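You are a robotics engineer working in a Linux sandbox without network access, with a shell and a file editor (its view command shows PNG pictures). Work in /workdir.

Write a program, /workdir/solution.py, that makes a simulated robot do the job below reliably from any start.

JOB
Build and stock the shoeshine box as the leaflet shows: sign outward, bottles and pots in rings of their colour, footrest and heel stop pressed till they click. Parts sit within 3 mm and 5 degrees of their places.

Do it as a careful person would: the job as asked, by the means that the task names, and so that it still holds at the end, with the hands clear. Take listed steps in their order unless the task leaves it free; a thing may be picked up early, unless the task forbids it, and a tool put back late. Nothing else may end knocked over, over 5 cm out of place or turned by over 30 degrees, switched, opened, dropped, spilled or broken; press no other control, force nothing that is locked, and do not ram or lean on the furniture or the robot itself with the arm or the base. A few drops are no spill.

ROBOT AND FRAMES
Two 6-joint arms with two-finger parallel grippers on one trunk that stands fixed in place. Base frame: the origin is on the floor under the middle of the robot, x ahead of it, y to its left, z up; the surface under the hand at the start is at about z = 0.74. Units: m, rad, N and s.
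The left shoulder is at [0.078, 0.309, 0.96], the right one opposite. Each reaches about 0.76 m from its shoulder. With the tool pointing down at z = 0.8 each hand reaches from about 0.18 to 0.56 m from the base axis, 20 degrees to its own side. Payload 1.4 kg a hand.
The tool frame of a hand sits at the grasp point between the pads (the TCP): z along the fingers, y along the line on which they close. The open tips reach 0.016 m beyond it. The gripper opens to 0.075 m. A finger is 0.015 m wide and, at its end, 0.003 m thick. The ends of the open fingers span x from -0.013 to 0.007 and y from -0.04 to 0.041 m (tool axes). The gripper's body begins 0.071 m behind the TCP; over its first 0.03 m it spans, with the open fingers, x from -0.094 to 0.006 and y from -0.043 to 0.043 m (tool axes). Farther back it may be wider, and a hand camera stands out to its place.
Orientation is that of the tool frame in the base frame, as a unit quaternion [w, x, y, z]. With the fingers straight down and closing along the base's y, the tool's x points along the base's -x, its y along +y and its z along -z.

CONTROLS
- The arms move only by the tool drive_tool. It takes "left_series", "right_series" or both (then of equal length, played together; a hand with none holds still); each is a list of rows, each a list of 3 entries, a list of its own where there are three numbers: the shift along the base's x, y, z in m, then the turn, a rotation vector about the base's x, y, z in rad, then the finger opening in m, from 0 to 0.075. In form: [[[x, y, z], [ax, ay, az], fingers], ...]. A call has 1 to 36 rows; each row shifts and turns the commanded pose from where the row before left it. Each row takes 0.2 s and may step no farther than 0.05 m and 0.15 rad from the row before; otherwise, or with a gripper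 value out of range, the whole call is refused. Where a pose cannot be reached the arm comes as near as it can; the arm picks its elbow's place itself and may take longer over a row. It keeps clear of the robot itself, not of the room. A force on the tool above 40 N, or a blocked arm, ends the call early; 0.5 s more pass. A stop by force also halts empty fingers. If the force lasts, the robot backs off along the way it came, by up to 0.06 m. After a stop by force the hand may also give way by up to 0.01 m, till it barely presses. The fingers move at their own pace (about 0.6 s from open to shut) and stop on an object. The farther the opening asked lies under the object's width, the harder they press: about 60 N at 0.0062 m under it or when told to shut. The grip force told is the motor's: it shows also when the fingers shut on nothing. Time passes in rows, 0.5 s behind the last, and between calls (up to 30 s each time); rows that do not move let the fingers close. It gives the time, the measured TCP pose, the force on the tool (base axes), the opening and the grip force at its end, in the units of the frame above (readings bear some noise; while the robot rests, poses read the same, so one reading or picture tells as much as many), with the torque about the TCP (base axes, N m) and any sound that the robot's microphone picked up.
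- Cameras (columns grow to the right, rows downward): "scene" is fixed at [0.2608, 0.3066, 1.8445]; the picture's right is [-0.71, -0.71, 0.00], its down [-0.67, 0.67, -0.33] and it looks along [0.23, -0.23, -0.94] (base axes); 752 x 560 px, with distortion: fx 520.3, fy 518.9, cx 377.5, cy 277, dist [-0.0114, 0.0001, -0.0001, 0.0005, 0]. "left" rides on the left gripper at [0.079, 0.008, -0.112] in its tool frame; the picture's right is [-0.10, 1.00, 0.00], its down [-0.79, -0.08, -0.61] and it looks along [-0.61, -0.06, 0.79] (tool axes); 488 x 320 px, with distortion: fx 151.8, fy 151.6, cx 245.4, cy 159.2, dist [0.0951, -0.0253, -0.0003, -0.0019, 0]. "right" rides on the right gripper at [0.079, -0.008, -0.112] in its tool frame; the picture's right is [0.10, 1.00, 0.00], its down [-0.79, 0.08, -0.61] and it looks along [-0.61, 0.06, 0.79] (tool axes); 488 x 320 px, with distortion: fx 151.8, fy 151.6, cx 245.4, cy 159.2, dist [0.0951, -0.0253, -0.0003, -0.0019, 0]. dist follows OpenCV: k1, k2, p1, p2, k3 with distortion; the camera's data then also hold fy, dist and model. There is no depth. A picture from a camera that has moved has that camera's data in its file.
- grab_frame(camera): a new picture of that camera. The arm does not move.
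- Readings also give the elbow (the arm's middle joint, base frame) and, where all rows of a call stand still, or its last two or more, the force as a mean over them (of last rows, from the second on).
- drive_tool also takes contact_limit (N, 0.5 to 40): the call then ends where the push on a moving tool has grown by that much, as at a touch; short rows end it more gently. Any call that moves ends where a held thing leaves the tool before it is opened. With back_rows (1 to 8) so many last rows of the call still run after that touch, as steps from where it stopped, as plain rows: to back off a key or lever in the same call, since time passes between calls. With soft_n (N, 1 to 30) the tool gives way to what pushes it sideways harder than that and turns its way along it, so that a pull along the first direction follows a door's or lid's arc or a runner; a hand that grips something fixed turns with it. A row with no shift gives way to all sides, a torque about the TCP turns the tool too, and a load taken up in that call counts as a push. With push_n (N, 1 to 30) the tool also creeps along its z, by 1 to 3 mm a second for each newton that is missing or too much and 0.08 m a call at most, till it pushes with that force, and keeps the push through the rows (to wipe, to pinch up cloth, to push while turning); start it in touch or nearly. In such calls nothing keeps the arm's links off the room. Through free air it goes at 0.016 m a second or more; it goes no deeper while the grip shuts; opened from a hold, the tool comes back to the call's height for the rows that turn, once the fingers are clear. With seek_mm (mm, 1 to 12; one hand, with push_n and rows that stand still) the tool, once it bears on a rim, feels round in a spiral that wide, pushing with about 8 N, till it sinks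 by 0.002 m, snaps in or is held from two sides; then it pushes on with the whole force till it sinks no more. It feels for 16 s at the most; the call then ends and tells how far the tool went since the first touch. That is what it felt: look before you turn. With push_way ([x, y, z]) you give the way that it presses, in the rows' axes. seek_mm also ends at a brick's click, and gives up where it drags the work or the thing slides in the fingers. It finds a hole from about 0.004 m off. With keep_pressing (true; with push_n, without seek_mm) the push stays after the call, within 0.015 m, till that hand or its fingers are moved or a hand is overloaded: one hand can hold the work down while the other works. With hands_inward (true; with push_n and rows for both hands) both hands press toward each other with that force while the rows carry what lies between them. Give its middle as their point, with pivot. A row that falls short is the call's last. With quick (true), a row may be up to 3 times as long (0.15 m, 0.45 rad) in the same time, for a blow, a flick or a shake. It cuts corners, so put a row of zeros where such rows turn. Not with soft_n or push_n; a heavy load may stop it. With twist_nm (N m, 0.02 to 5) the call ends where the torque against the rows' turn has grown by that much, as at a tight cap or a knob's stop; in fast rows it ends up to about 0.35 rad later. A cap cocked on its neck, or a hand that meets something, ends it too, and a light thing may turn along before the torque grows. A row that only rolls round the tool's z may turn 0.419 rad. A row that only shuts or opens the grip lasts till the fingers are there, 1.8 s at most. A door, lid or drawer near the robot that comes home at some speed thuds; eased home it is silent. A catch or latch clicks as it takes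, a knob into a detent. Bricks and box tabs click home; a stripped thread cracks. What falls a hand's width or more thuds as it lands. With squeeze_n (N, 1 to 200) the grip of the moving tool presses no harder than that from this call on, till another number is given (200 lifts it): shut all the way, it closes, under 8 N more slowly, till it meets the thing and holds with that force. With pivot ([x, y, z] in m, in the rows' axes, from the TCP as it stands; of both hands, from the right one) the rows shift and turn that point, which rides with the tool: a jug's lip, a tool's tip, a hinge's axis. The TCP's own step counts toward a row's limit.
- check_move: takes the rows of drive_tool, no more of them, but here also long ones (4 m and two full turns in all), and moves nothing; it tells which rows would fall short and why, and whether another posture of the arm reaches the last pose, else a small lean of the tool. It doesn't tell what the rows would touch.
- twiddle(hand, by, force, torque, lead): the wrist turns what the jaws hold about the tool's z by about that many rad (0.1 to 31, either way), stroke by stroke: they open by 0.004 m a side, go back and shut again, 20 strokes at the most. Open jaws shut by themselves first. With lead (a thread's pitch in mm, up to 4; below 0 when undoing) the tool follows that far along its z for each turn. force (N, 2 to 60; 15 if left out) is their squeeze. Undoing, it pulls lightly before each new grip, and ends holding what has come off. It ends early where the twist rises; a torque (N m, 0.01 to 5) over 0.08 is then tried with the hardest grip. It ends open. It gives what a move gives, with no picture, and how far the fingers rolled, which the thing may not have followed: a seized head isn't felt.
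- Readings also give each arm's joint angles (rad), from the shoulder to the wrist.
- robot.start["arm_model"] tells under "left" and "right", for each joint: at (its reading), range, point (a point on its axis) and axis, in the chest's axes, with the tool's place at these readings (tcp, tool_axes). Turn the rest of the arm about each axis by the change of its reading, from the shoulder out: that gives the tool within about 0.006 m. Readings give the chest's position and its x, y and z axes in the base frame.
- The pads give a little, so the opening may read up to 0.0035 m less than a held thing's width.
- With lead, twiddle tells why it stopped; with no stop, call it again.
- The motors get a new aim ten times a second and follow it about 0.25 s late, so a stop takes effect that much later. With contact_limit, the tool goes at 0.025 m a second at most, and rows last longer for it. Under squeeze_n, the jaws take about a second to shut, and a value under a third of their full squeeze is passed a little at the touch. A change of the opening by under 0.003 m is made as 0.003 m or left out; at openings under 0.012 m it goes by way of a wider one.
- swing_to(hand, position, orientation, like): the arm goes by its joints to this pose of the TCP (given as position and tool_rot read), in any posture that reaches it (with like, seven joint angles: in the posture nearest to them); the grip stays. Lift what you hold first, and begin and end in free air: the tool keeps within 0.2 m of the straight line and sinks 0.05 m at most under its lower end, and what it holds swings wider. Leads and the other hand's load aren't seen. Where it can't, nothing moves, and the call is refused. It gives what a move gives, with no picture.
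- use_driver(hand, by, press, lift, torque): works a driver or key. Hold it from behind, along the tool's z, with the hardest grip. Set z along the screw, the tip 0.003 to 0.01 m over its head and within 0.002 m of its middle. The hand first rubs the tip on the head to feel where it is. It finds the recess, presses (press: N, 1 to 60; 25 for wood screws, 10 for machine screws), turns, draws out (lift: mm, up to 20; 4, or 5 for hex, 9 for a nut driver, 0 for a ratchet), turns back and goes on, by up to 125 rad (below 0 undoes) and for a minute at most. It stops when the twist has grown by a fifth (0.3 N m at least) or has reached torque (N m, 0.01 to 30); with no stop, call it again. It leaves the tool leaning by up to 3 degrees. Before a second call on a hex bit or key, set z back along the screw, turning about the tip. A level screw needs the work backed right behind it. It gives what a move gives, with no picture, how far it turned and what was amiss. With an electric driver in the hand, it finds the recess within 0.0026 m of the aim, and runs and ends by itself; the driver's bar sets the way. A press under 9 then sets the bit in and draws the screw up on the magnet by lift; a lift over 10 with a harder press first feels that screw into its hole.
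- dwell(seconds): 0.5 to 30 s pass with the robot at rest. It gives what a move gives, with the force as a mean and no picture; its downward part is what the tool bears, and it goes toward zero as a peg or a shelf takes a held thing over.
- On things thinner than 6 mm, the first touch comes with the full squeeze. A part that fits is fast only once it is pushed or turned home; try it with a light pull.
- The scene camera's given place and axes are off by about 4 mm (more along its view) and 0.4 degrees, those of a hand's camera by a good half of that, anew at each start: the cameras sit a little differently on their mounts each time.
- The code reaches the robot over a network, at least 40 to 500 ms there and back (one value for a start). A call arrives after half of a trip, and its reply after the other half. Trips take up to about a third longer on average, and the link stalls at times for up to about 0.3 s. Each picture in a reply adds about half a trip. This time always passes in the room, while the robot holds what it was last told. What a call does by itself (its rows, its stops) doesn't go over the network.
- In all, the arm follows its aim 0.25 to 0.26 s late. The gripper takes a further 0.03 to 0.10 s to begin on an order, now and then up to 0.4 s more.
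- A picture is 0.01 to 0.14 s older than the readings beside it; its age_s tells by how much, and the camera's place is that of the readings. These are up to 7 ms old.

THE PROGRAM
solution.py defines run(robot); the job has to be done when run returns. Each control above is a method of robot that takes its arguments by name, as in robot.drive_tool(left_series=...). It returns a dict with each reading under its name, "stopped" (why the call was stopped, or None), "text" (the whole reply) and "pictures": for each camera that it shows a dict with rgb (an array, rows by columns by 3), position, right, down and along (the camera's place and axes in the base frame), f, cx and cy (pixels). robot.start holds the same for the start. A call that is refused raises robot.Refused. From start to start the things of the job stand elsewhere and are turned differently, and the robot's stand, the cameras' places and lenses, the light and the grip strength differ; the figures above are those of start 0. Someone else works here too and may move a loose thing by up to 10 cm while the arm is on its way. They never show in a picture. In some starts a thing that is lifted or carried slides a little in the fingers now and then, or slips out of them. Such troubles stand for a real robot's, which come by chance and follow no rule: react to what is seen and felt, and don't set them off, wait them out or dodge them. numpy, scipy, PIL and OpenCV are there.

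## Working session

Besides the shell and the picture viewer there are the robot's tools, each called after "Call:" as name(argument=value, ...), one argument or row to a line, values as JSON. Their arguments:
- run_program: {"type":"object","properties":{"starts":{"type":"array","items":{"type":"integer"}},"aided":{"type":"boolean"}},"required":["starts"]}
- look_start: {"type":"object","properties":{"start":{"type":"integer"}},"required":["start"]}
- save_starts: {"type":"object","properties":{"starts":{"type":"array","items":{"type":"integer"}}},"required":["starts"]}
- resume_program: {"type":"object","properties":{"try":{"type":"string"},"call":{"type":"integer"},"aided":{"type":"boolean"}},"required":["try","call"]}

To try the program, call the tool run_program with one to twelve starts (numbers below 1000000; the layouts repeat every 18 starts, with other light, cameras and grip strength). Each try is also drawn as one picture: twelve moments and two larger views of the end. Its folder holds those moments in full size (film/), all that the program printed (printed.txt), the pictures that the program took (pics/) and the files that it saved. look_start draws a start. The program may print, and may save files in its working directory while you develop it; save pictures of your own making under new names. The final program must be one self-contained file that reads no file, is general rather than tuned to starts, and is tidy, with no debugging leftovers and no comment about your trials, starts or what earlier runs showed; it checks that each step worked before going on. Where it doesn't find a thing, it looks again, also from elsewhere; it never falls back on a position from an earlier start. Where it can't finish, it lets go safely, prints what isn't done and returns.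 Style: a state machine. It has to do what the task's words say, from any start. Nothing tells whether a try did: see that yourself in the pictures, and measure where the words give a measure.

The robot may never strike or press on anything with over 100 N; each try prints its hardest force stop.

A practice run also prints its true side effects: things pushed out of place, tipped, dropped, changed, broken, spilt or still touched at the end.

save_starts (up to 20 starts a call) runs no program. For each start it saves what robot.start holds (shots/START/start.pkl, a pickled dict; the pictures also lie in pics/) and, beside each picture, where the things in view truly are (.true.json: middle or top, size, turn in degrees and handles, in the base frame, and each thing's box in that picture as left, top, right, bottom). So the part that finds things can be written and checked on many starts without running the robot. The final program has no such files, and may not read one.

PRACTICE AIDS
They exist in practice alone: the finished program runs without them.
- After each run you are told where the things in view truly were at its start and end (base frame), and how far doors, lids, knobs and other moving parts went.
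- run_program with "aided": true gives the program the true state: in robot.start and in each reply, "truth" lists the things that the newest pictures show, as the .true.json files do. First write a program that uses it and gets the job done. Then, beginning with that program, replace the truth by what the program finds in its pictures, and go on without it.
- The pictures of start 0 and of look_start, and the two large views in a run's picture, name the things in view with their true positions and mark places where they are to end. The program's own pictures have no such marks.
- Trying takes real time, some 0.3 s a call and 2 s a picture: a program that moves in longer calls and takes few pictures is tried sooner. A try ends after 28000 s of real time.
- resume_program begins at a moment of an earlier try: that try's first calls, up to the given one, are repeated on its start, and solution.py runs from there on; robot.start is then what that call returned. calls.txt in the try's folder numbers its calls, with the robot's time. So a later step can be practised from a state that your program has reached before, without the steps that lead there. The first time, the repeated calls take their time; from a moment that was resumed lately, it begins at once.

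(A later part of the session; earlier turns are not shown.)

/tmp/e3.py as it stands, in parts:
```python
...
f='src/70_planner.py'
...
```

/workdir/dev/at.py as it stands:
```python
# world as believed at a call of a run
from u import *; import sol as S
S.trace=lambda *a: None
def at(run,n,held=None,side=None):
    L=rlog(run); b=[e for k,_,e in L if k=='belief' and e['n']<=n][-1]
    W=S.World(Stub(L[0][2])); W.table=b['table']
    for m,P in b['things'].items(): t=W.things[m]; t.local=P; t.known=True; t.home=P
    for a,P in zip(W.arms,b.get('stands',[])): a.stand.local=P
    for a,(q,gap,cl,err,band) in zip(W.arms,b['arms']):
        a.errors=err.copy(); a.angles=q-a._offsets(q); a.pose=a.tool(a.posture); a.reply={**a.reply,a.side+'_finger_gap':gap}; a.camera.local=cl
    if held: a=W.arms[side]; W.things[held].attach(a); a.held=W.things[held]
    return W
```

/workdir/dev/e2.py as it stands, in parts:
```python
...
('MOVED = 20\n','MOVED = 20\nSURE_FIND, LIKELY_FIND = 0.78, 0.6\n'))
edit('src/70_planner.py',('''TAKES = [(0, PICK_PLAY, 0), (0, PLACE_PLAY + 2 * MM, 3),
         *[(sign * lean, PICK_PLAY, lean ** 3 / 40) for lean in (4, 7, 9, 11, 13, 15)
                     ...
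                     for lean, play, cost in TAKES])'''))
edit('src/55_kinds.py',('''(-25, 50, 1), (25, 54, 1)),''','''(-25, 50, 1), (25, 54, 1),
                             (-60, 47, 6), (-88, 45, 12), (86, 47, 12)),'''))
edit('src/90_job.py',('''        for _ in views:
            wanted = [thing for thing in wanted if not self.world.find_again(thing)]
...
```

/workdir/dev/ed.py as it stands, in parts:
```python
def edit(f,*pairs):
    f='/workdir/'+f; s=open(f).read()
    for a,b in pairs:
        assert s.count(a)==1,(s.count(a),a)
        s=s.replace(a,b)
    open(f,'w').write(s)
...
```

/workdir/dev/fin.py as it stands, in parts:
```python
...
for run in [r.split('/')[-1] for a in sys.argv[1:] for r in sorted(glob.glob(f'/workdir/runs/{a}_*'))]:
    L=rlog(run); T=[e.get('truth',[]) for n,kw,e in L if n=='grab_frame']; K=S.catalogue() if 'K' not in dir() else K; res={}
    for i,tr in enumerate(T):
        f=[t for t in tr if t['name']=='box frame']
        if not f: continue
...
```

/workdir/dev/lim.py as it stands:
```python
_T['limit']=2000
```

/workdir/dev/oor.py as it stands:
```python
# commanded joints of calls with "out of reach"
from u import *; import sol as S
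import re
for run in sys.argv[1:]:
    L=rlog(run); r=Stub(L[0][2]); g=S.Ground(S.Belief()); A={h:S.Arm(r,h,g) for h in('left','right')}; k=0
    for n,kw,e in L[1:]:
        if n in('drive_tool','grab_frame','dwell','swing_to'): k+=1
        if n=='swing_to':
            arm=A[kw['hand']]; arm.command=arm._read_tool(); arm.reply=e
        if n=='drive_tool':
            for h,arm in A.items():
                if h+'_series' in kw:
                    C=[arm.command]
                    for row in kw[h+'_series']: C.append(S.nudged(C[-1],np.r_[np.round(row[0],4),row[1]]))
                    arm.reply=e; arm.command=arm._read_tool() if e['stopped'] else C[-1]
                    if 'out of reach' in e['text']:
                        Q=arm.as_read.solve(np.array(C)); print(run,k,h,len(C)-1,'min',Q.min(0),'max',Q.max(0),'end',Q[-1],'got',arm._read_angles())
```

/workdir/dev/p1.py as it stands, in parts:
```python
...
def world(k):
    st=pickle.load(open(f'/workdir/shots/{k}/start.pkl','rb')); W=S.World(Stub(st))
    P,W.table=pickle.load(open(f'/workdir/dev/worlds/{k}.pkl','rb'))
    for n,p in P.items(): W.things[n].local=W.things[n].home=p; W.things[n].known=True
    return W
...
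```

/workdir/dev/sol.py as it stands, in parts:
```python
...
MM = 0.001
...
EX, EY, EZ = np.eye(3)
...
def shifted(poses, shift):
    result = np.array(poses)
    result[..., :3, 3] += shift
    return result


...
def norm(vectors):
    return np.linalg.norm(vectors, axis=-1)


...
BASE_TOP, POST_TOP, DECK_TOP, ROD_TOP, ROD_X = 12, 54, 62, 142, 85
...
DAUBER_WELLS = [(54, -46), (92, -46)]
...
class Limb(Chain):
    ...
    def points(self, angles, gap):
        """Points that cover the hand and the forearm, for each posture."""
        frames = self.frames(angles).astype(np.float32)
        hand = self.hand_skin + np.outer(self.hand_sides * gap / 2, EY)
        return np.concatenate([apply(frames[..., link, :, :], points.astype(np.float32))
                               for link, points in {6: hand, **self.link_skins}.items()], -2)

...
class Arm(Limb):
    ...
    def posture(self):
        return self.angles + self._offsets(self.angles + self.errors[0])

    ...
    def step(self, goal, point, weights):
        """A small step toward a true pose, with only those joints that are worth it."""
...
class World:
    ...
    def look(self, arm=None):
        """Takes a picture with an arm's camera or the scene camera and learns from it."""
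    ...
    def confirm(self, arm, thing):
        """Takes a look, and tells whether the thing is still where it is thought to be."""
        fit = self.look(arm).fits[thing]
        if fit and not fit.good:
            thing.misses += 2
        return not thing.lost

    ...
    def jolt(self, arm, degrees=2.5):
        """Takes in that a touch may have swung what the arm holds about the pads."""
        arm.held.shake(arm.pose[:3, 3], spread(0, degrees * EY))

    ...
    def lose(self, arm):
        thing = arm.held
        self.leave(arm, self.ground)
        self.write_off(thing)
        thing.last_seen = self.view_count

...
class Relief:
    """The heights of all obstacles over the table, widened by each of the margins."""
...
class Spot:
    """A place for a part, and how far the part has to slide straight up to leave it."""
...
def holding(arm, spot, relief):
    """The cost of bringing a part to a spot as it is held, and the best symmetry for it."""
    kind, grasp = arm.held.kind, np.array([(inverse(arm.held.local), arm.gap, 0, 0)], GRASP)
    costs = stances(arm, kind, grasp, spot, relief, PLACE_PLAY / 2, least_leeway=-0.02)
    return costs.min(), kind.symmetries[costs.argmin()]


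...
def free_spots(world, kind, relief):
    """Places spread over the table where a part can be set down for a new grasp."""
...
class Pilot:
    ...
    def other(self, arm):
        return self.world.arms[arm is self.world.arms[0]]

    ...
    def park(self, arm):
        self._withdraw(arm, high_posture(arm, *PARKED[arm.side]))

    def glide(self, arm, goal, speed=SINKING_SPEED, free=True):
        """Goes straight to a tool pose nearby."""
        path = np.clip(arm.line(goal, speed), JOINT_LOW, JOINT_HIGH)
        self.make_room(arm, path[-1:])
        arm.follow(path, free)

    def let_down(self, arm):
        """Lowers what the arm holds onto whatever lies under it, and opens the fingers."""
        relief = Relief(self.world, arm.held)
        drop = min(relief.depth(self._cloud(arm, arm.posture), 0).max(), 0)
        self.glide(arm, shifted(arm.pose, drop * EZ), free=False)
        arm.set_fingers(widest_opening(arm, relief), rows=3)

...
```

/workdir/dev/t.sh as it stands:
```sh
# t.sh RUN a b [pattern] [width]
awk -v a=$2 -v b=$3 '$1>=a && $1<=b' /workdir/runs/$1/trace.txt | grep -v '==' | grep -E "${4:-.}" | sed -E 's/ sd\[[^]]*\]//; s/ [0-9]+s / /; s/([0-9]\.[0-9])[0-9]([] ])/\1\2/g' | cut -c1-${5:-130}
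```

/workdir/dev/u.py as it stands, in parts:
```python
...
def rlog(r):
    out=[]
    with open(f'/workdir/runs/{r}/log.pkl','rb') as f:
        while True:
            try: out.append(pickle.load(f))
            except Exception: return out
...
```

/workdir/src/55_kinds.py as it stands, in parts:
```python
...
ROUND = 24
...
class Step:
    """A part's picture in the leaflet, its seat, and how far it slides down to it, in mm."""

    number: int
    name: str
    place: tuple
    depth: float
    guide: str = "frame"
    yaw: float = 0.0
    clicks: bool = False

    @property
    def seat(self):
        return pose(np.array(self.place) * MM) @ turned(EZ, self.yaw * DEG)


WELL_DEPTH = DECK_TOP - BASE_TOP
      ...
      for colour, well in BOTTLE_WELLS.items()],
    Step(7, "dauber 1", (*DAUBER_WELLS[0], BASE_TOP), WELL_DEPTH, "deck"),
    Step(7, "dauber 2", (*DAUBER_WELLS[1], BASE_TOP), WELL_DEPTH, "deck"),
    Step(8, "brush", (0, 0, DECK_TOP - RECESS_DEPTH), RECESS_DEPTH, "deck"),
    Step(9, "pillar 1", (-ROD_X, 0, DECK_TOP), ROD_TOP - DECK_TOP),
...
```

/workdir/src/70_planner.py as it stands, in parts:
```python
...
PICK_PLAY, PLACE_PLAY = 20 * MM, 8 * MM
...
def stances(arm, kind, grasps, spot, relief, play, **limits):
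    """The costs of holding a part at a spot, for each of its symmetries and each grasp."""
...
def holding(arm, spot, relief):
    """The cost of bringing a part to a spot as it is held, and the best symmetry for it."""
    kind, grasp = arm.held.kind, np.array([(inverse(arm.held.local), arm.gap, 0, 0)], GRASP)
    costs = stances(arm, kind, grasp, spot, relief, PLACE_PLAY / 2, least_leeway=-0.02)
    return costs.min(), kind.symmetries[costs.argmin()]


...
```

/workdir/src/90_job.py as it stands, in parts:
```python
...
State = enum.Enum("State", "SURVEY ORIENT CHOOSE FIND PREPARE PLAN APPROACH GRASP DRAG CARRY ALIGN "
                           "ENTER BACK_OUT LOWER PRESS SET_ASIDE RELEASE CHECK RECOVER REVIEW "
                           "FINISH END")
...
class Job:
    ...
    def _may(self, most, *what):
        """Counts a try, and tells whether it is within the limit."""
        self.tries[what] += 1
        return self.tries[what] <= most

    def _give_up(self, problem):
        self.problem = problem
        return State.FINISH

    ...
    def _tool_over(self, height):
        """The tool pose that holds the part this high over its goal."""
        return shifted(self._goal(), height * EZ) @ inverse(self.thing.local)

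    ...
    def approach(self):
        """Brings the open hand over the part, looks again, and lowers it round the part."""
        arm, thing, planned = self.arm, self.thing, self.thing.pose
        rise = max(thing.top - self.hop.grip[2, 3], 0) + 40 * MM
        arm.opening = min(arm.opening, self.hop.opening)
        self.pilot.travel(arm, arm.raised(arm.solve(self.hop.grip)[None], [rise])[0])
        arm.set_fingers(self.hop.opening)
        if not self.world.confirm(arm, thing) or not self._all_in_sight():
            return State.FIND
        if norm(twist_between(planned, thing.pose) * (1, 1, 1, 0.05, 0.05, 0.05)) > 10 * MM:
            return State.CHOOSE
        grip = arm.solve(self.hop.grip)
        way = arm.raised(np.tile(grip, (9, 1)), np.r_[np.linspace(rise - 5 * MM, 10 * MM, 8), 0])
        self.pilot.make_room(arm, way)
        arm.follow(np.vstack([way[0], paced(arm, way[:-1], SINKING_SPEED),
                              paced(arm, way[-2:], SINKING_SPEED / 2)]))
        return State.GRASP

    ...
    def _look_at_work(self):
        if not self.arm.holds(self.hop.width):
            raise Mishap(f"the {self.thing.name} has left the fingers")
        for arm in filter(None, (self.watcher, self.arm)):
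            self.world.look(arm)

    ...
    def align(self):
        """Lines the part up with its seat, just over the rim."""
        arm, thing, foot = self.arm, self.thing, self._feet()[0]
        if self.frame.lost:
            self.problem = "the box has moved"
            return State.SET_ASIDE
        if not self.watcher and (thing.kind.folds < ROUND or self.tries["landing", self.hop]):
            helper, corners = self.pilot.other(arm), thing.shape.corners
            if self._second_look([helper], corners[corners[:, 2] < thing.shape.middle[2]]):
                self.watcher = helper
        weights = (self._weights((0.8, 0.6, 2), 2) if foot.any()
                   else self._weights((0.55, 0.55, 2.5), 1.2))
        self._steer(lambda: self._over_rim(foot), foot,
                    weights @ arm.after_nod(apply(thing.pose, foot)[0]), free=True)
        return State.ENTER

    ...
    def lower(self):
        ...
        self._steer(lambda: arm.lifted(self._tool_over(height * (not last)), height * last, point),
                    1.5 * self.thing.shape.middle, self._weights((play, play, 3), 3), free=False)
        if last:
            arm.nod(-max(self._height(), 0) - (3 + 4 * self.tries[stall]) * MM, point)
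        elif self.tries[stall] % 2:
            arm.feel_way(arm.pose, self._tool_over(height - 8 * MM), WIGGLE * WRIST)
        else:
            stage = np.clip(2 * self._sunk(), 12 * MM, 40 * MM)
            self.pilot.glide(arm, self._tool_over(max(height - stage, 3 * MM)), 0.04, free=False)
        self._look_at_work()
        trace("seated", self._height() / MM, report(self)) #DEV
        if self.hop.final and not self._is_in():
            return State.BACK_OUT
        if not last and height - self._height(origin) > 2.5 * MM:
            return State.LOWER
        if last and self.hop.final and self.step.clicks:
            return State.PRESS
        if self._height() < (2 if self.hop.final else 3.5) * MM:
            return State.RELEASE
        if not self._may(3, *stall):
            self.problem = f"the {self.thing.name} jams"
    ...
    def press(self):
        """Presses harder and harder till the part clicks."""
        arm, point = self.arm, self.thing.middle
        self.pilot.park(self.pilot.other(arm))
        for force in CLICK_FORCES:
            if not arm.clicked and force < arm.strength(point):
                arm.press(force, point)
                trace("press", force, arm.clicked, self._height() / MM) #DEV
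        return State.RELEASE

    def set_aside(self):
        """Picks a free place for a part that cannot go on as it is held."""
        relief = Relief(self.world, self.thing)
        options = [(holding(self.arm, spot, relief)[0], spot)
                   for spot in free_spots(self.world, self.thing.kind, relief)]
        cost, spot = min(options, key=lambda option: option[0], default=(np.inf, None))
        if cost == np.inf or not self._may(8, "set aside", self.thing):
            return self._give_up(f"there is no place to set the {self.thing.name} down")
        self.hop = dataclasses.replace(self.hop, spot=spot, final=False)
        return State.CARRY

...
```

```bash
cd /workdir/dev; export OMP_NUM_THREADS=1 OPENBLAS_NUM_THREADS=1; cat > /tmp/a.py <<'E'
import sys; sys.path.insert(0,'/workdir/dev')
from at import *
W=at('031_start5',37,'heel stop',0); a=W.arms[0]; t=a.held
print(np.round(t.pose,3)); print(a.posture.round(2), 'lowest', a.points(a.posture[None],a.gap)[0][:,2].min()-S.TABLE_Z)
R=S.Relief(W,t)
for dz in (0,1,2,3):
    print(dz,min(S.holding(a,S.Spot(S.shifted(s.pose,dz*S.MM*S.EZ)),R)[0] for s in S.free_spots(W,t.kind,R)))
E
python /tmp/a.py; ./t.sh 031_start16 628 708 "" 150 | grep -v "view\|==" | head -70
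```

```text
[[ 0.    0.03  1.    0.61]
 [-0.01  1.   -0.03  0.16]
 [-1.   -0.01  0.    0.75]
 [ 0.    0.    0.    1.  ]]
[-0.25  1.21 -0.69 -1.02  0.1   0.19] lowest -0.0002911687
0 inf
1 0.2630231113457864
2 0.26302349215590926
3 0.26302388078952255
628 check [-0.1 -0.2 -1.1] [-0.1 0.0 0.0] fit 0.98
628 hop right False 10.9 heel stop [-13.3 0.0 18.0] -90.00
633 grasp off [-1.4 0.9 -1.0] [-0.0 0.3 -0.2]
635 grasp off [-1.8 0.6 -1.1] [0.0 0.4 -0.4]
637 grasp off [0.2 -0.6 1.3] [-0.0 -0.3 0.3]
638 gap 37.2 40.00
639 carry cost 0.01
641 straighten [5.0 -2.2 -0.5] [-0.7 -1.5 -0.8] 2.9 fit 0.88
643 straighten [-0.7 -0.7 0.2] [-0.3 -0.5 -0.0] 0.8 fit 0.89
645 seated 0.9 fit 0.86
648 hop right True 1.9 heel stop [-8.5 0.0 28.2] -40.00
653 grasp off [-0.1 -0.0 -1.7] [0.0 -0.0 0.1]
654 gap 37.2 40.00
655 carry cost 1.09
657 watch left heel stop [-0.7 0.2 0.5 -1.7 -0.3 -0.2] 2.23
659 align [1.3 6.1 -2.8] [0.5 -0.6 -0.1] 11.8 fit 0.64
662 align [-1.7 1.8 -2.2] [0.1 0.5 -0.3] 4.2 fit 0.79
665 align [0.7 -0.3 3.6] [0.0 -0.2 -0.7] 1.8 fit 0.74
668 align [0.3 -0.5 1.8] [0.0 0.0 -0.7] 1.4 fit 0.79
671 entered 7.6 fit 0.77
671 straighten [0.7 -0.3 0.0] [0.2 -0.8 -0.7] 1.6 fit 0.77
674 seated 1.4 fit 0.73
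676 press 14 False 1.65
677 press 22 False 1.39
680 check [0.5 -1.1 -1.2] [-0.2 -0.5 -0.5] fit 0.91
680 hop left True 0.7 heel stop [6.6 -0.0 29.5] 30.00
686 grasp off [3.5 1.7 0.7] [0.1 -0.5 0.2]
688 grasp off [1.8 0.1 0.5] [0.5 -0.4 0.0]
689 gap 39.1 40.00
690 straighten [-0.2 -0.8 0.0] [-1.5 -0.0 -0.3] 2.3 fit 0.77
692 straighten [-0.4 -0.9 -1.1] [-0.9 -0.3 1.3] 2.1 fit 0.69
696 seated 1.5 fit 0.72
697 press 14 False 1.76
698 press 22 False 1.54
699    text heard: snap
699 press 30 True 0.65
702 check [-0.4 -1.0 -0.3] [0.3 0.0 -0.1] fit 0.80
702 watch left deck [-1.0 0.6 -0.4 -0.2 0.2 -1.9] 0.24
706 watch right deck [0.3 0.4 -0.2 -0.3 0.2 -1.9] 0.23
```

```bash
cd /workdir/dev; python - <<'E'
from ed import *
edit('src/70_planner.py',("""    costs = stances(arm, kind, grasp, spot, relief, PLACE_PLAY / 2, least_leeway=-0.02)
""","""    just_over = Spot(shifted(spot.pose, 3 * MM * EZ), spot.depth)
    costs = stances(arm, kind, grasp, just_over, relief, PLACE_PLAY / 2, least_leeway=-0.02)
"""))
edit('src/90_job.py',("""        if cost == np.inf or not self._may(8, "set aside", self.thing):
            return self._give_up(f"there is no place to set the {self.thing.name} down")
""","""        if not self._may(8, "set aside", self.thing):
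            return self._give_up(f"there is no place to set the {self.thing.name} down")
        if cost == np.inf:
            self.pilot.let_down(self.arm)
            self.world.lose(self.arm)
            return State.CHOOSE
"""))
E
cd ..; sed -n 95,282p src/20_shapes.py
```

```text
        """An upright prism over a convex outline that runs counterclockwise."""
        colour = self._index(colour)
        flat = np.c_[outline, np.zeros(len(outline))]
        sides = np.roll(flat, -1, axis=0) - flat
        normals = unit(np.cross(sides, EZ))
        ends = list(itertools.compress(((low, -EZ), (high, EZ)), lids))
        for i, (corner, side, normal) in enumerate(zip(flat, sides, normals)):
            for z, up in ends:
                self._add_line(corner + z * EZ, corner + side + z * EZ,
                               (up, normal), -normal, colour, rounding)
            self._add_line(corner + low * EZ, corner + high * EZ, (normal, normals[i - 1]),
                           unit(side), colour, rounding, False)
            share = grid(middles(norm(side), self.patch), middles(high - low, self.patch))
            self._add_patches(corner + low * EZ + share @ [side, (high - low) * EZ],
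                              normal, colour, norm(side) * (high - low))
        size = np.ptp(flat, axis=0)
        cells = flat.min(axis=0) + grid(*[middles(s, self.patch) for s in size]) * size
        inside = (dot(cells[:, None] - flat, normals) < 0).all(axis=1)
        for z, up in ends:
            self._add_patches(cells[inside] + z * EZ, up, colour,
                              size[0] * size[1] * inside.mean())
        return self.solid(np.r_[flat + low * EZ, flat + high * EZ])

    def lathe(self, profile, x=0.0, lids=(True, True)):
        """A convex turned body; the profile lists (radius, height, colour from there up)."""
        centre = np.array([x, 0.0, 0.0])
        self.solid(np.vstack([centre + compass(16) * r + z * EZ for r, z, _ in profile]))
        rings = ([(0, *profile[0][1:])] * lids[0] + list(profile)
                 + [(0, *profile[-1][1:])] * lids[1])
        below = None
        for (r0, z0, colour), (r1, z1, _) in zip(rings, rings[1:]):
            colour, length = self._index(colour), np.hypot(r1 - r0, z1 - z0)
            flare, rise = (r1 - r0) / length, (z1 - z0) / length
            if z1 - z0 > 2:
                s = np.repeat(middles(length, self.step), 48)[:, None]
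                out, *facets = (np.resize(compass(48, phase), (len(s), 3))
                                for phase in (0, 0.5, -0.5))
                facets = [facet * rise - flare * EZ for facet in facets]
                self._add_edges(centre + out * (r0 + s * (r1 - r0)) + (z0 + s * (z1 - z0)) * EZ,
                                out * flare + rise * EZ, facets, np.cross(EZ, out), colour,
                                sharp=False)
            shares = middles(length, self.patch)
            for s in shares:
                radius = r0 + s * (r1 - r0)
                out = compass(max(4, int(2 * np.pi * radius / self.patch)), s)
                self._add_patches(centre + out * radius + (z0 + s * (z1 - z0)) * EZ,
                                  out * rise - flare * EZ, colour,
                                  2 * np.pi * radius * length / len(shares))
            if below is not None:
                out = compass(max(12, int(3 * np.pi * r0 / self.step)))
                normals = (out * rise - flare * EZ, out * below[1] - below[0] * EZ)
                self._add_edges(centre + out * r0 + z0 * EZ, np.cross(EZ, out), normals,
                                out * flare + rise * EZ, (colour, below[2]),
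                                sharp=colour != below[2] or dot(*normals)[0] < 0.5)
            below = (flare, rise, colour)
        return self

    def _paint(self, covered, z, colour):
        covered = covered & (abs(self.patches["point"][:, 2] - z * MM) < 1e-6)
        if colour is None:
            self.patches = self.patches[~covered]
            return self.colour, -1
        self.patches["colour"][covered] = self._index(colour)
        return self.colour, self._index(colour)

    def disc(self, x, y, z, radius, up=1):
        """A hole or a ring on a level face."""
        centre = np.array([x, y, z], float)
        colours = self._paint(norm(self.patches["point"] / MM - centre) < radius + 1, z, None)
        out = compass(max(12, int(2 * np.pi * radius / self.step)))
        self._add_edges(centre + out * radius, np.cross(EZ, out), (up * EZ, up * EZ), out,
                        colours)
        return self

    def stripe(self, half_x, half_y, x, y, z, colour=None):
        """A rectangular hole or patch of another colour on a level face."""
        offsets = abs(self.patches["point"][:, :2] / MM - (x, y))
        colours = self._paint((offsets < (half_x, half_y)).all(axis=1), z, colour)
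        corners = np.c_[rectangle(half_x, half_y, x, y), np.full(4, z)]
        for start, end in zip(corners, np.roll(corners, -1, axis=0)):
            self._add_line(start, end, (EZ, EZ), unit(np.cross(end - start, EZ)), colours)
        return self


BASE_TOP, POST_TOP, DECK_TOP, ROD_TOP, ROD_X = 12, 54, 62, 142, 85
POT_WELLS = {"red": (0, 44), "black": (-62, 44), "brown": (62, 44)}
BOTTLE_WELLS = {"brown": (-82, -46), "black": (-36, -46), "white": (10, -46)}
DAUBER_WELLS = [(54, -46), (92, -46)]
RECESS_DEPTH, HEEL_HOLE_X, PIN_LENGTH = 4, -40, 10
RACK_SLOTS = {"sign panel": (0, -40, 4), "long panel": (0, 40, 4),
              "end panel 1": (-75, 0, 4), "end panel 2": (75, 0, 4)}


def frame_shape():
    shape = Shape("walnut", 2, 10).prism(rectangle(132, 84), 0, BASE_TOP, rounding=1.8)
    for x, y in itertools.product((-118, 118), (-70, 70)):
        shape.prism(rectangle(11.9, 11.9, x, y), BASE_TOP, POST_TOP, lids=(False, True))
        shape.stripe(3.8, 3.5, x - 8.2 * np.sign(x), y, POST_TOP)
        shape.stripe(3.5, 3.8, x, y - 8.2 * np.sign(y), POST_TOP)
    for x in (-ROD_X, ROD_X):
        shape.lathe([(4, BASE_TOP, "steel"), (4, ROD_TOP - 1.5, "steel"),
                     (2.5, ROD_TOP, "steel")], x, lids=(False, True))
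    return shape


def panel_shape(name, shape=None, place=(0, 0, 0)):
    shape, (x, y, z) = shape or Shape("blue", 1.2, 7), place
    shape.prism(rectangle(65 if "end" in name else 113, 2.95, x, y), z, z + 42, "blue", 0.6)
    if "sign" in name:
        offsets = abs(shape.patches["point"] / MM - (x, y - 3, z + 23))
        shape.patches["colour"][(offsets < (66, 1, 13)).all(axis=1)] = COLOUR_NAMES.index("sign")
    return shape


def rack_shape(panels=()):
    shape = Shape("oak", 4, 9).prism(rectangle(88, 55), 0, 4)
    for x, (y, half) in itertools.product((-75, 75), ((-48, 4), (-20, 16), (20, 16), (48, 4))):
        shape.prism(rectangle(10, half, x, y), 4, 18, lids=(False, True))
    for name in panels:
        panel_shape(name, shape, RACK_SLOTS[name])
    return shape


def deck_shape():
    shape = Shape("birch", 3, 9).prism(rectangle(132, 84), 0, 8, rounding=1.3)
    for wells, radius in ((POT_WELLS.values(), 25.6), (BOTTLE_WELLS.values(), 20.6),
                          (DAUBER_WELLS, 13.3), ([(-ROD_X, 0), (ROD_X, 0)], 4.5)):
        for x, y in wells:
            shape.disc(x, y, 8, radius)
    return shape.stripe(51.4, 16.4, 0, 0, 8)


def battens_shape():
    shape = Shape("oak", 4, 6)
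    return shape.prism(rectangle(6, 60, -60), 0, 16).prism(rectangle(6, 60, 60), 0, 16)


def pot_shape(colour):
    return Shape(colour, 2, 5).lathe([(18.2, 0, None), (19.8, 2, None), (19.8, 11, "label"),
                                      (19.8, 40, None), (19.8, 73, None), (18.7, 74, None)])


def bottle_shape(colour):
    shape = Shape(colour, 2, 5)
    shape.lathe([(13, 0, None), (14.9, 2, None), (14.9, 19, "label"), (14.9, 44.5, None),
                 (14.9, 69, None), (11.3, 77, None)], lids=(True, False))
    return shape.lathe([(11.3, 77, None), (11.3, 94, None), (10.3, 95, None)], lids=(False, True))


def dauber_shape():
    shape = Shape("beech", 2, 4)
    shape.lathe([(10.5, 0, "bristle"), (12.3, 2, "bristle"), (12.3, 16, None),
                 (12.3, 58, None), (7, 67, None)], lids=(True, False))
    return shape.lathe([(7, 67, None), (8.4, 90, None), (6, 96, None)], lids=(False, True))


def pillar_shape():
    shape = Shape("blue", 2, 4).lathe([(11.85, 0, None), (11.85, 70, None)])
    return shape.disc(0, 0, 70, 4.5).disc(0, 0, 0, 4.5, up=-1)


def brush_shape():
    shape = Shape("orange", 2, 5).prism(rectangle(50, 15.5), 15, 30, rounding=3.5)
    return shape.prism(rectangle(49, 14.3), 0, 15, "bristle", lids=(True, False))


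def footrest_shape():
    side = [(-115, 11.7), (-99.5, 21.8), (50, 27.5), (95.5, 22.5), (118, 8)]
    outline = [(x, -y) for x, y in side] + side[::-1]
    shape = Shape("teak", 2.5, 5).prism(outline, 0, 18, rounding=2).disc(HEEL_HOLE_X, 0, 18, 4.2)
    for x in range(3, 88, 12):
        shape.stripe(3, 18, x, 0, 18, "rubber")
    return shape


def heel_stop_shape():
    shape = Shape("black", 1.5, 3)
    shape.prism(rectangle(7, 20), PIN_LENGTH, PIN_LENGTH + 14, rounding=2.5)
    return shape.lathe([(2.5, 0, None), (4, 1.5, None), (4, PIN_LENGTH, None)],
                       lids=(True, False))


def block_shape():
    return Shape("oak", 3, 4).prism(rectangle(26, 20), 0, 14).disc(0, 0, 14, 4.5)


def leaflet_shape():
    return Shape("print", 10, 16).prism(rectangle(210, 150, 0, 150), -2, 0)
```

```bash
cd /workdir/dev; export OMP_NUM_THREADS=1 OPENBLAS_NUM_THREADS=1; python fin.py 025 021; cat > tl.py <<'E'
# true tilt history of round parts once in the box
from u import *; import glob, itertools
for run in [r.split('/')[-1] for a in sys.argv[1:] for r in sorted(glob.glob(f'/workdir/runs/{a}*'))]:
    H={}
    for n,kw,e in rlog(run):
        if n!='grab_frame': continue
        tr=e.get('truth',[]); f=[t for t in tr if t['name']=='box frame']
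        for t in tr:
            if f and any(w in t['name'] for w in('dauber','bottle','pot')) and .7855<t['centre'][2]<.803 and np.linalg.norm(np.subtract(t['centre'],f[0]['centre']))<.11:
                d=np.subtract(t['centre'],f[0]['centre']); x=d[0]*np.cos(np.radians(f[0]['yaw']))+d[1]*np.sin(np.radians(f[0]['yaw']))
                H.setdefault(t['name'][:9]+t['name'][-3:]+str(int(x>.073))*('daub' in t['name']),[]).append((e['n'],t['tilt']))
    o=[]
    for k,h in H.items():
        if max(t for n,t in h[6:] or [(0,0)])>=2: o.append(k+': '+' '.join('%d@%d'%(t,next(g)[0]) for t,g in itertools.groupby(h,key=lambda a:a[1])))
    print(run,' | '.join(o))
E
python tl.py 025 031
```

```text
025_start10 15 brush [-2.0, -2.0, -1.0] t0 y0
025_start11 18 brush [-1.0, -2.0, -1.0] t0 y0
025_start12 15 
025_start14 17 
025_start16 15 dauber 1 [-2.0, -1.5, 0.0] t0 y0
025_start17 11 
025_start22 15 brush [-2.0, -1.0, -1.0] t0 y-1
025_start23 1 
025_start5 1 
025_start7 18 dauber 2 [-1.9, 2.3, 0.0] t0 y0
025_start8 15 
025_start9 16 dauber 1 [-1.7, -2.0, 0.0] t0 y0; brush [-1.0, -2.0, -1.0] t0 y-1
021_start0 15 brush [-2.0, 1.0, -1.0] t0 y-1
021_start1 18 
021_start13 17 dauber 2 [-1.6, -1.2, 1.0] t3 y0; brush [-2.0, -1.0, -1.0] t0 y0
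021_start15 16 
021_start2 16 
021_start3 18 
021_start4 15 black pot [-2.2, -1.2, 0.0] t0 y0; brown bottle [-1.3, -2.0, -0.5] t0 y0; brush [-1.0, -2.0, -1.0] t0 y1
021_start5 1 
021_start6 17 
021_start8 4 
025_start10 white dyetle: 3@416 4@419 0@430 2@450 0@453 | round dauber1: 3@502 2@593 1@692
025_start11 round dauber0: 3@533 2@554 3@583 2@636 1@715 0@766 | round dauber1: 6@564 5@567 2@587 0@590
025_start12 white dyetle: 1@434 0@441 1@451 2@455 0@458 | round dauber0: 2@478 1@510 0@579 | round dauber1: 2@521 1@543 0@635
025_start14 round dauber0: 3@517 1@522 2@588 1@592 0@594
025_start16 round dauber1: 3@506 2@509
025_start17 
025_start22 round dauber0: 5@499 4@502 3@610 2@635 1@714
025_start23 
025_start5 
025_start7 
025_start8 round dauber1: 3@481 2@500 1@636
025_start9 
031_start16 round dauber0: 2@449 1@551 0@628
031_start17 round dauber0: 3@477 2@544 1@629 | round dauber1: 2@510 1@548 0@622
031_start5 
```

```bash
cd /workdir/dev; export OMP_NUM_THREADS=1 OPENBLAS_NUM_THREADS=1; ./t.sh 031_start17 458 515 "" 170 | grep -v "view\|=="; cat ov.py | head -40
```

```text
458 check [0.7 -0.3 -1.1] [-0.5 -0.7 -0.0] fit 0.8 err[-0.6 -1.1 1.6] tilt 0
458 hop right True 0.3 dauber 2 [-0.5 -0.1 87.0] 10.00
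463 grasp off [0.1 -0.6 0.3] [-0.2 0.0 0.3]
464 gap 15.0 16.00
465 carry cost 0.33
467 align [0.2 1.0 -8.5] [0.6 -0.2 0.0] 7.9 fit 0.6 err[0.5 -1.3 -0.6] tilt 0
469 align [0.4 0.9 1.4] [0.4 -0.1 0.0] 1.2 fit 0.7 err[0.2 -1.4 -0.5] tilt 1
471 entered 8.5 fit 0.7 err[0.0 -1.3 -0.7] tilt 1
471 straighten [0.3 1.2 0.0] [0.4 -0.3 -0.0] 1.2 fit 0.7 err[0.0 -1.3 -0.7] tilt 1
473 seated 23.8 fit 0.5 err[1.7 -0.0 -1.3] tilt 3
473 straighten [-0.9 -0.7 0.0] [-0.2 0.2 0.0] 1.0 fit 0.5 err[1.7 -0.0 -1.3] tilt 3
475 seated 3.1 fit 0.4 err[1.1 0.3 -1.0] tilt 3
475 straighten [0.1 0.5 0.0] [0.1 -0.0 0.0] 0.8 fit 0.4 err[1.1 0.3 -1.0] tilt 3
477 seated -0.5 fit 0.5 err[1.1 0.2 -1.6] tilt 3
480 check [0.7 -0.3 0.3] [0.1 -1.0 -0.0] fit 0.8 err[0.7 0.6 -0.4] tilt 3
480 hop left True 0.5 dauber 1 [-1.0 0.3 86.8] 20.00
486 grasp off [2.2 2.3 0.4] [0.0 -0.1 0.3]
488 grasp off [-1.1 1.8 -0.1] [0.2 0.5 0.1]
490 grasp off [1.1 -0.0 3.0] [-0.1 0.1 0.0]
492 grasp off [1.1 -0.1 3.1] [-0.1 0.0 0.0]
493 gap 14.8 16.00
494 carry cost 0.34
496 align [0.0 -6.6 -6.0] [-0.9 -0.6 -0.0] 15.3 fit 0.9 err[0.8 -0.3 -0.1] tilt 1
498 align [-0.6 3.3 -1.3] [0.6 0.4 -0.0] 5.4 fit 0.8 err[0.6 0.1 0.1] tilt 2
500 align [0.7 1.7 -1.1] [0.3 0.0 -0.0] 3.2 fit 0.9 err[0.6 -0.5 -0.0] tilt 1
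502 align [0.5 0.8 -1.1] [0.2 0.0 -0.0] 1.9 fit 0.8 err[0.7 0.3 -0.0] tilt 1
504 align [-0.2 0.4 -0.9] [0.2 0.2 -0.0] 0.5 fit 0.9 err[0.4 -0.3 -0.2] tilt 1
506 entered 8.3 fit 0.9 err[0.2 -0.2 0.2] tilt 1
506 straighten [0.6 -0.4 0.0] [-0.4 -0.5 -0.0] 1.0 fit 0.9 err[0.2 -0.2 0.2] tilt 1
508 seated 33.7 fit 0.7 err[1.4 -1.2 -0.4] tilt 2
508 straighten [-0.1 0.4 -0.0] [0.0 0.1 0.0] 0.3 fit 0.7 err[1.4 -1.2 -0.4] tilt 2
510 seated 2.0 fit 0.7 err[0.9 -0.8 -0.1] tilt 2
510 straighten [0.7 -0.4 0.0] [-0.2 -0.1 -0.0] 1.3 fit 0.7 err[0.9 -0.8 -0.1] tilt 2
512 seated 0.3 fit 0.6 err[0.8 -0.8 0.1] tilt 2
515 check [1.3 -0.1 -0.5] [-0.2 -0.7 -0.0] fit 0.8 err[1.4 -0.8 0.3] tilt 2
515 hop right True 1.6 brush [-30.7 0.0 30.5] 20.00
# usage: ov.py run k focus n1 n2 ...   (focus: thing name or '-' for whole picture; 'raw:' prefix for no overlay)
import sys; from u import *; import sol as S
run,k,focus=sys.argv[1],float(sys.argv[2]),sys.argv[3]; L=load(run); C=cat(S); ims=[]
raw=focus.startswith('raw:'); focus=focus.replace('raw:','')
for n in map(int,sys.argv[4:]):
    v,b,rep=bview(S,L,n); box=None
    if focus!='-':
        px=v.project(S.apply(b['things'][focus],C[focus].shape.corners)); lo=np.clip(px.min(0)-22,0,v.size); hi=np.clip(px.max(0)+22,0,v.size); box=(*lo,*hi)
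    im=cv2.resize(v.rgb.astype(np.uint8),None,fx=k,fy=k,interpolation=cv2.INTER_CUBIC)
    B=[(C[m].shape.solids,P) for m,P in b['things'].items()]
    for m,P in b['things'].items():
        if raw: break
        sh=C[m].shape; o=S.Outline(sh,v.eye(P)); o.keep(v.shows(o.point,sh,P,[x for x in B if x[1] is not P]))
        for u in v.project(S.apply(P,o.point)):
            x,y=np.rint((u+.5)*k-.5).astype(int)
            if 0<=y<im.shape[0] and 0<=x<im.shape[1]: im[y:y+1+(k>2.5),x:x+1+(k>2.5)]=(255,255,0) if m==focus else (0,255,0)
    if box is not None:
        x0,y0,x1,y1=(np.array(box)*k).astype(int); im=im[y0:y1,x0:x1]
    im=np.ascontiguousarray(im[::-1,::-1] if v.size[1]==320 else im); cv2.putText(im,str(n),(2,12),0,.45,(255,0,255),1); ims.append(im)
w=max(i.shape[1] for i in ims); M=tile(ims,max(1,min(len(ims),1500//w))); wr('ov',M); print(M.shape)
```

```bash
cd /workdir/dev; export OMP_NUM_THREADS=1 OPENBLAS_NUM_THREADS=1; python oor.py 025_start7; ./t.sh 025_start7 576 596 "" 190 | grep -v "view"; grep -l "out of reach" ../runs/0{21,25,31}_*/trace.txt; grep -h "mishap" ../runs/0{21,25,31}_*/trace.txt | cut -d' ' -f3- | sort | uniq -c | sort -rn
```

```text
025_start7 586 right 36 min [ 0.08 -0.07 -0.48 -0.51 -0.22  0.1 ] max [ 1.15  0.86  0.31 -0.33 -0.05  1.77] end [ 0.08 -0.07  0.31 -0.33 -0.05  0.1 ] got [ 1.14  0.83 -0.42 -0.47 -0.22  1.76]
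576 check [1.0 0.2 1.7] [0.1 0.3 0.3] fit 0.9 err[-0.0 -0.1 -0.7] tilt 0
576 hop left True 1.2 pillar 1 [-1.4 0.4 58.6] 30.00
581 grasp off [-0.2 -2.2 -0.6] [-0.1 0.0 -0.0]
583 grasp off [0.0 0.3 -0.7] [-0.1 0.0 0.2]
584 gap 21.3 24.00
585 carry cost 1.17
586    text right hand out of reach, approached as far as the arm can: row 3 (row 3: the arm would meet the other arm; short by 0.012 m and 0.017 rad)
587 mishap the right arm fell short
589 carry cost 1.17
593 align [4.0 4.2 -3.7] [0.6 -2.3 0.0] 11.7 fit 0.9 err[1.8 -0.1 -0.3] tilt 1
595 align [-0.1 0.0 0.4] [0.0 -1.1 -0.0] 1.3 fit 0.9 err[1.3 0.7 -0.4] tilt 0
../runs/021_start1/trace.txt
../runs/021_start3/trace.txt
../runs/021_start4/trace.txt
../runs/021_start6/trace.txt
../runs/025_start7/trace.txt
      7 mishap the right arm fell short
      4 mishap the long panel is not between the fingers
      3 mishap the left arm fell short
      2 mishap stopped in row 7 (right hand): the held thing left the tool; the commanded pose is now the measured one
      1 mishap the deck has left the fingers
      1 mishap the black bottle is not between the fingers
      1 mishap stopped in row 9 (left hand): the held thing left the tool; the commanded pose is now the measured one
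      1 mishap stopped in row 7 (left hand): the held thing left the tool; the commanded pose is now the measured one
      1 mishap stopped in row 22 (left hand): the held thing left the tool; the commanded pose is now the measured one
      1 mishap stopped in row 18 (left hand): the held thing left the tool; the commanded pose is now the measured one
      1 mishap stopped in row 18 (left hand): the arm was blocked; the commanded pose is now the measured one
      1 mishap stopped in row 16 (left hand): the held thing left the tool; the commanded pose is now the measured one
      1 mishap stopped in row 11 (right hand): the held thing left the tool; the commanded pose is now the measured one
      1 mishap stopped in row 10 (left hand): the held thing left the tool; the commanded pose is now the measured one
```

```bash
cd /workdir/runs; for f in */trace.txt; do awk -v r=${f%/*} '/== /{s=$4" "$5" "$6" "$7} / gap /{g++} /text.*left the tool/{print r, $1,$2, "grasp#"g, s, $7}' $f; done; echo; for f in 0{1[4-9],2[0-5],31}_*/trace.txt; do echo -n "$(grep -c ' gap ' $f) "; done; echo; cat 0{1[0-9],2[0-5],31}_*/trace.txt | grep "== CARRY" | awk '{print $5,$6}' | sed 's/ [12]$//' | awk '{print $NF}' | sort | uniq -c
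```

```text
017_start1 341 513s grasp#8 CARRY brown pot  7
018_start15 734 1073s grasp#12 CARRY brown bottle  8
020_start0 1016 2128s grasp#9 CARRY red pot  8
020_start15 407 786s grasp#4 ENTER sign panel  34
020_start15 915 1692s grasp#7 CARRY sign panel  8
020_start3 968 1783s grasp#8 CARRY red pot  9
021_start0 597 1304s grasp#18 CARRY footrest   9
021_start4 571 1007s grasp#11 CARRY black pot  11
021_start5 91 214s grasp#3 CARRY long panel  18
025_start14 246 537s grasp#6 CARRY red pot  7
025_start14 292 627s grasp#8 CARRY black pot  10
025_start14 356 751s grasp#11 CARRY brown bottle  7
025_start22 402 718s grasp#11 CARRY white bottle  7
025_start23 104 222s grasp#3 EASE_OUT long panel  16
025_start5 94 214s grasp#3 CARRY long panel  22

4 2 8 4 18 7 12 12 2 0 10 14 16 2 26 21 19 23 23 21 19 25 3 20 5 21 23 20 26 17 11 20 3 3 22 20 21 21 19 1 
     82 bottle
     23 brush
     55 dauber
     29 deck
     28 footrest
    209 panel
     43 pillar
     92 pot
     51 stop
```

```bash
cd /workdir/dev; python - <<'E'
from ed import *
edit('src/55_kinds.py',("""    clicks: bool = False
""","""    clicks: bool = False
    leans: bool = False
"""),
("""    Step(7, "dauber 1", (*DAUBER_WELLS[0], BASE_TOP), WELL_DEPTH, "deck"),
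    Step(7, "dauber 2", (*DAUBER_WELLS[1], BASE_TOP), WELL_DEPTH, "deck"),
""","""    Step(7, "dauber 1", (*DAUBER_WELLS[0], BASE_TOP), WELL_DEPTH, "deck", leans=True),
    Step(7, "dauber 2", (*DAUBER_WELLS[1], BASE_TOP), WELL_DEPTH, "deck", leans=True),
"""))
edit('src/90_job.py',("""        arm.opening = min(arm.opening, self.hop.opening)
""","""        self.pilot.park(self.pilot.other(arm))
        arm.opening = min(arm.opening, self.hop.opening)
"""),
("""        if not self.watcher and (thing.kind.folds < ROUND or self.tries["landing", self.hop]):
""","""        tricky = thing.kind.folds < ROUND or self.step.leans or self.tries["landing", self.hop]
        if tricky and not self.watcher:
"""),
("""            self.pilot.glide(arm, self._tool_over(max(height - stage, 3 * MM)), 0.04, free=False)
        self._look_at_work()
""","""            self.pilot.glide(arm, self._tool_over(max(height - stage, 3 * MM)), 0.04, free=False)
        if self.watcher and self.step.leans:
            self.world.jolt(arm, 1.5)
        self._look_at_work()
"""),
("""        self.world.confirm(arm, thing)
        return State.CHECK""","""        if self.watcher:
            self.world.look(self.watcher)
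        self.world.confirm(arm, thing)
        return State.CHECK"""))
E
cd ..; grep -n "set aside\|let_down" src/90_job.py; ./build.sh dev/rec.py dev/lim.py; python -c "import solution"
```

```text
432:        if not self._may(8, "set aside", self.thing):
435:            self.pilot.let_down(self.arm)
512:                self.pilot.let_down(arm)
```

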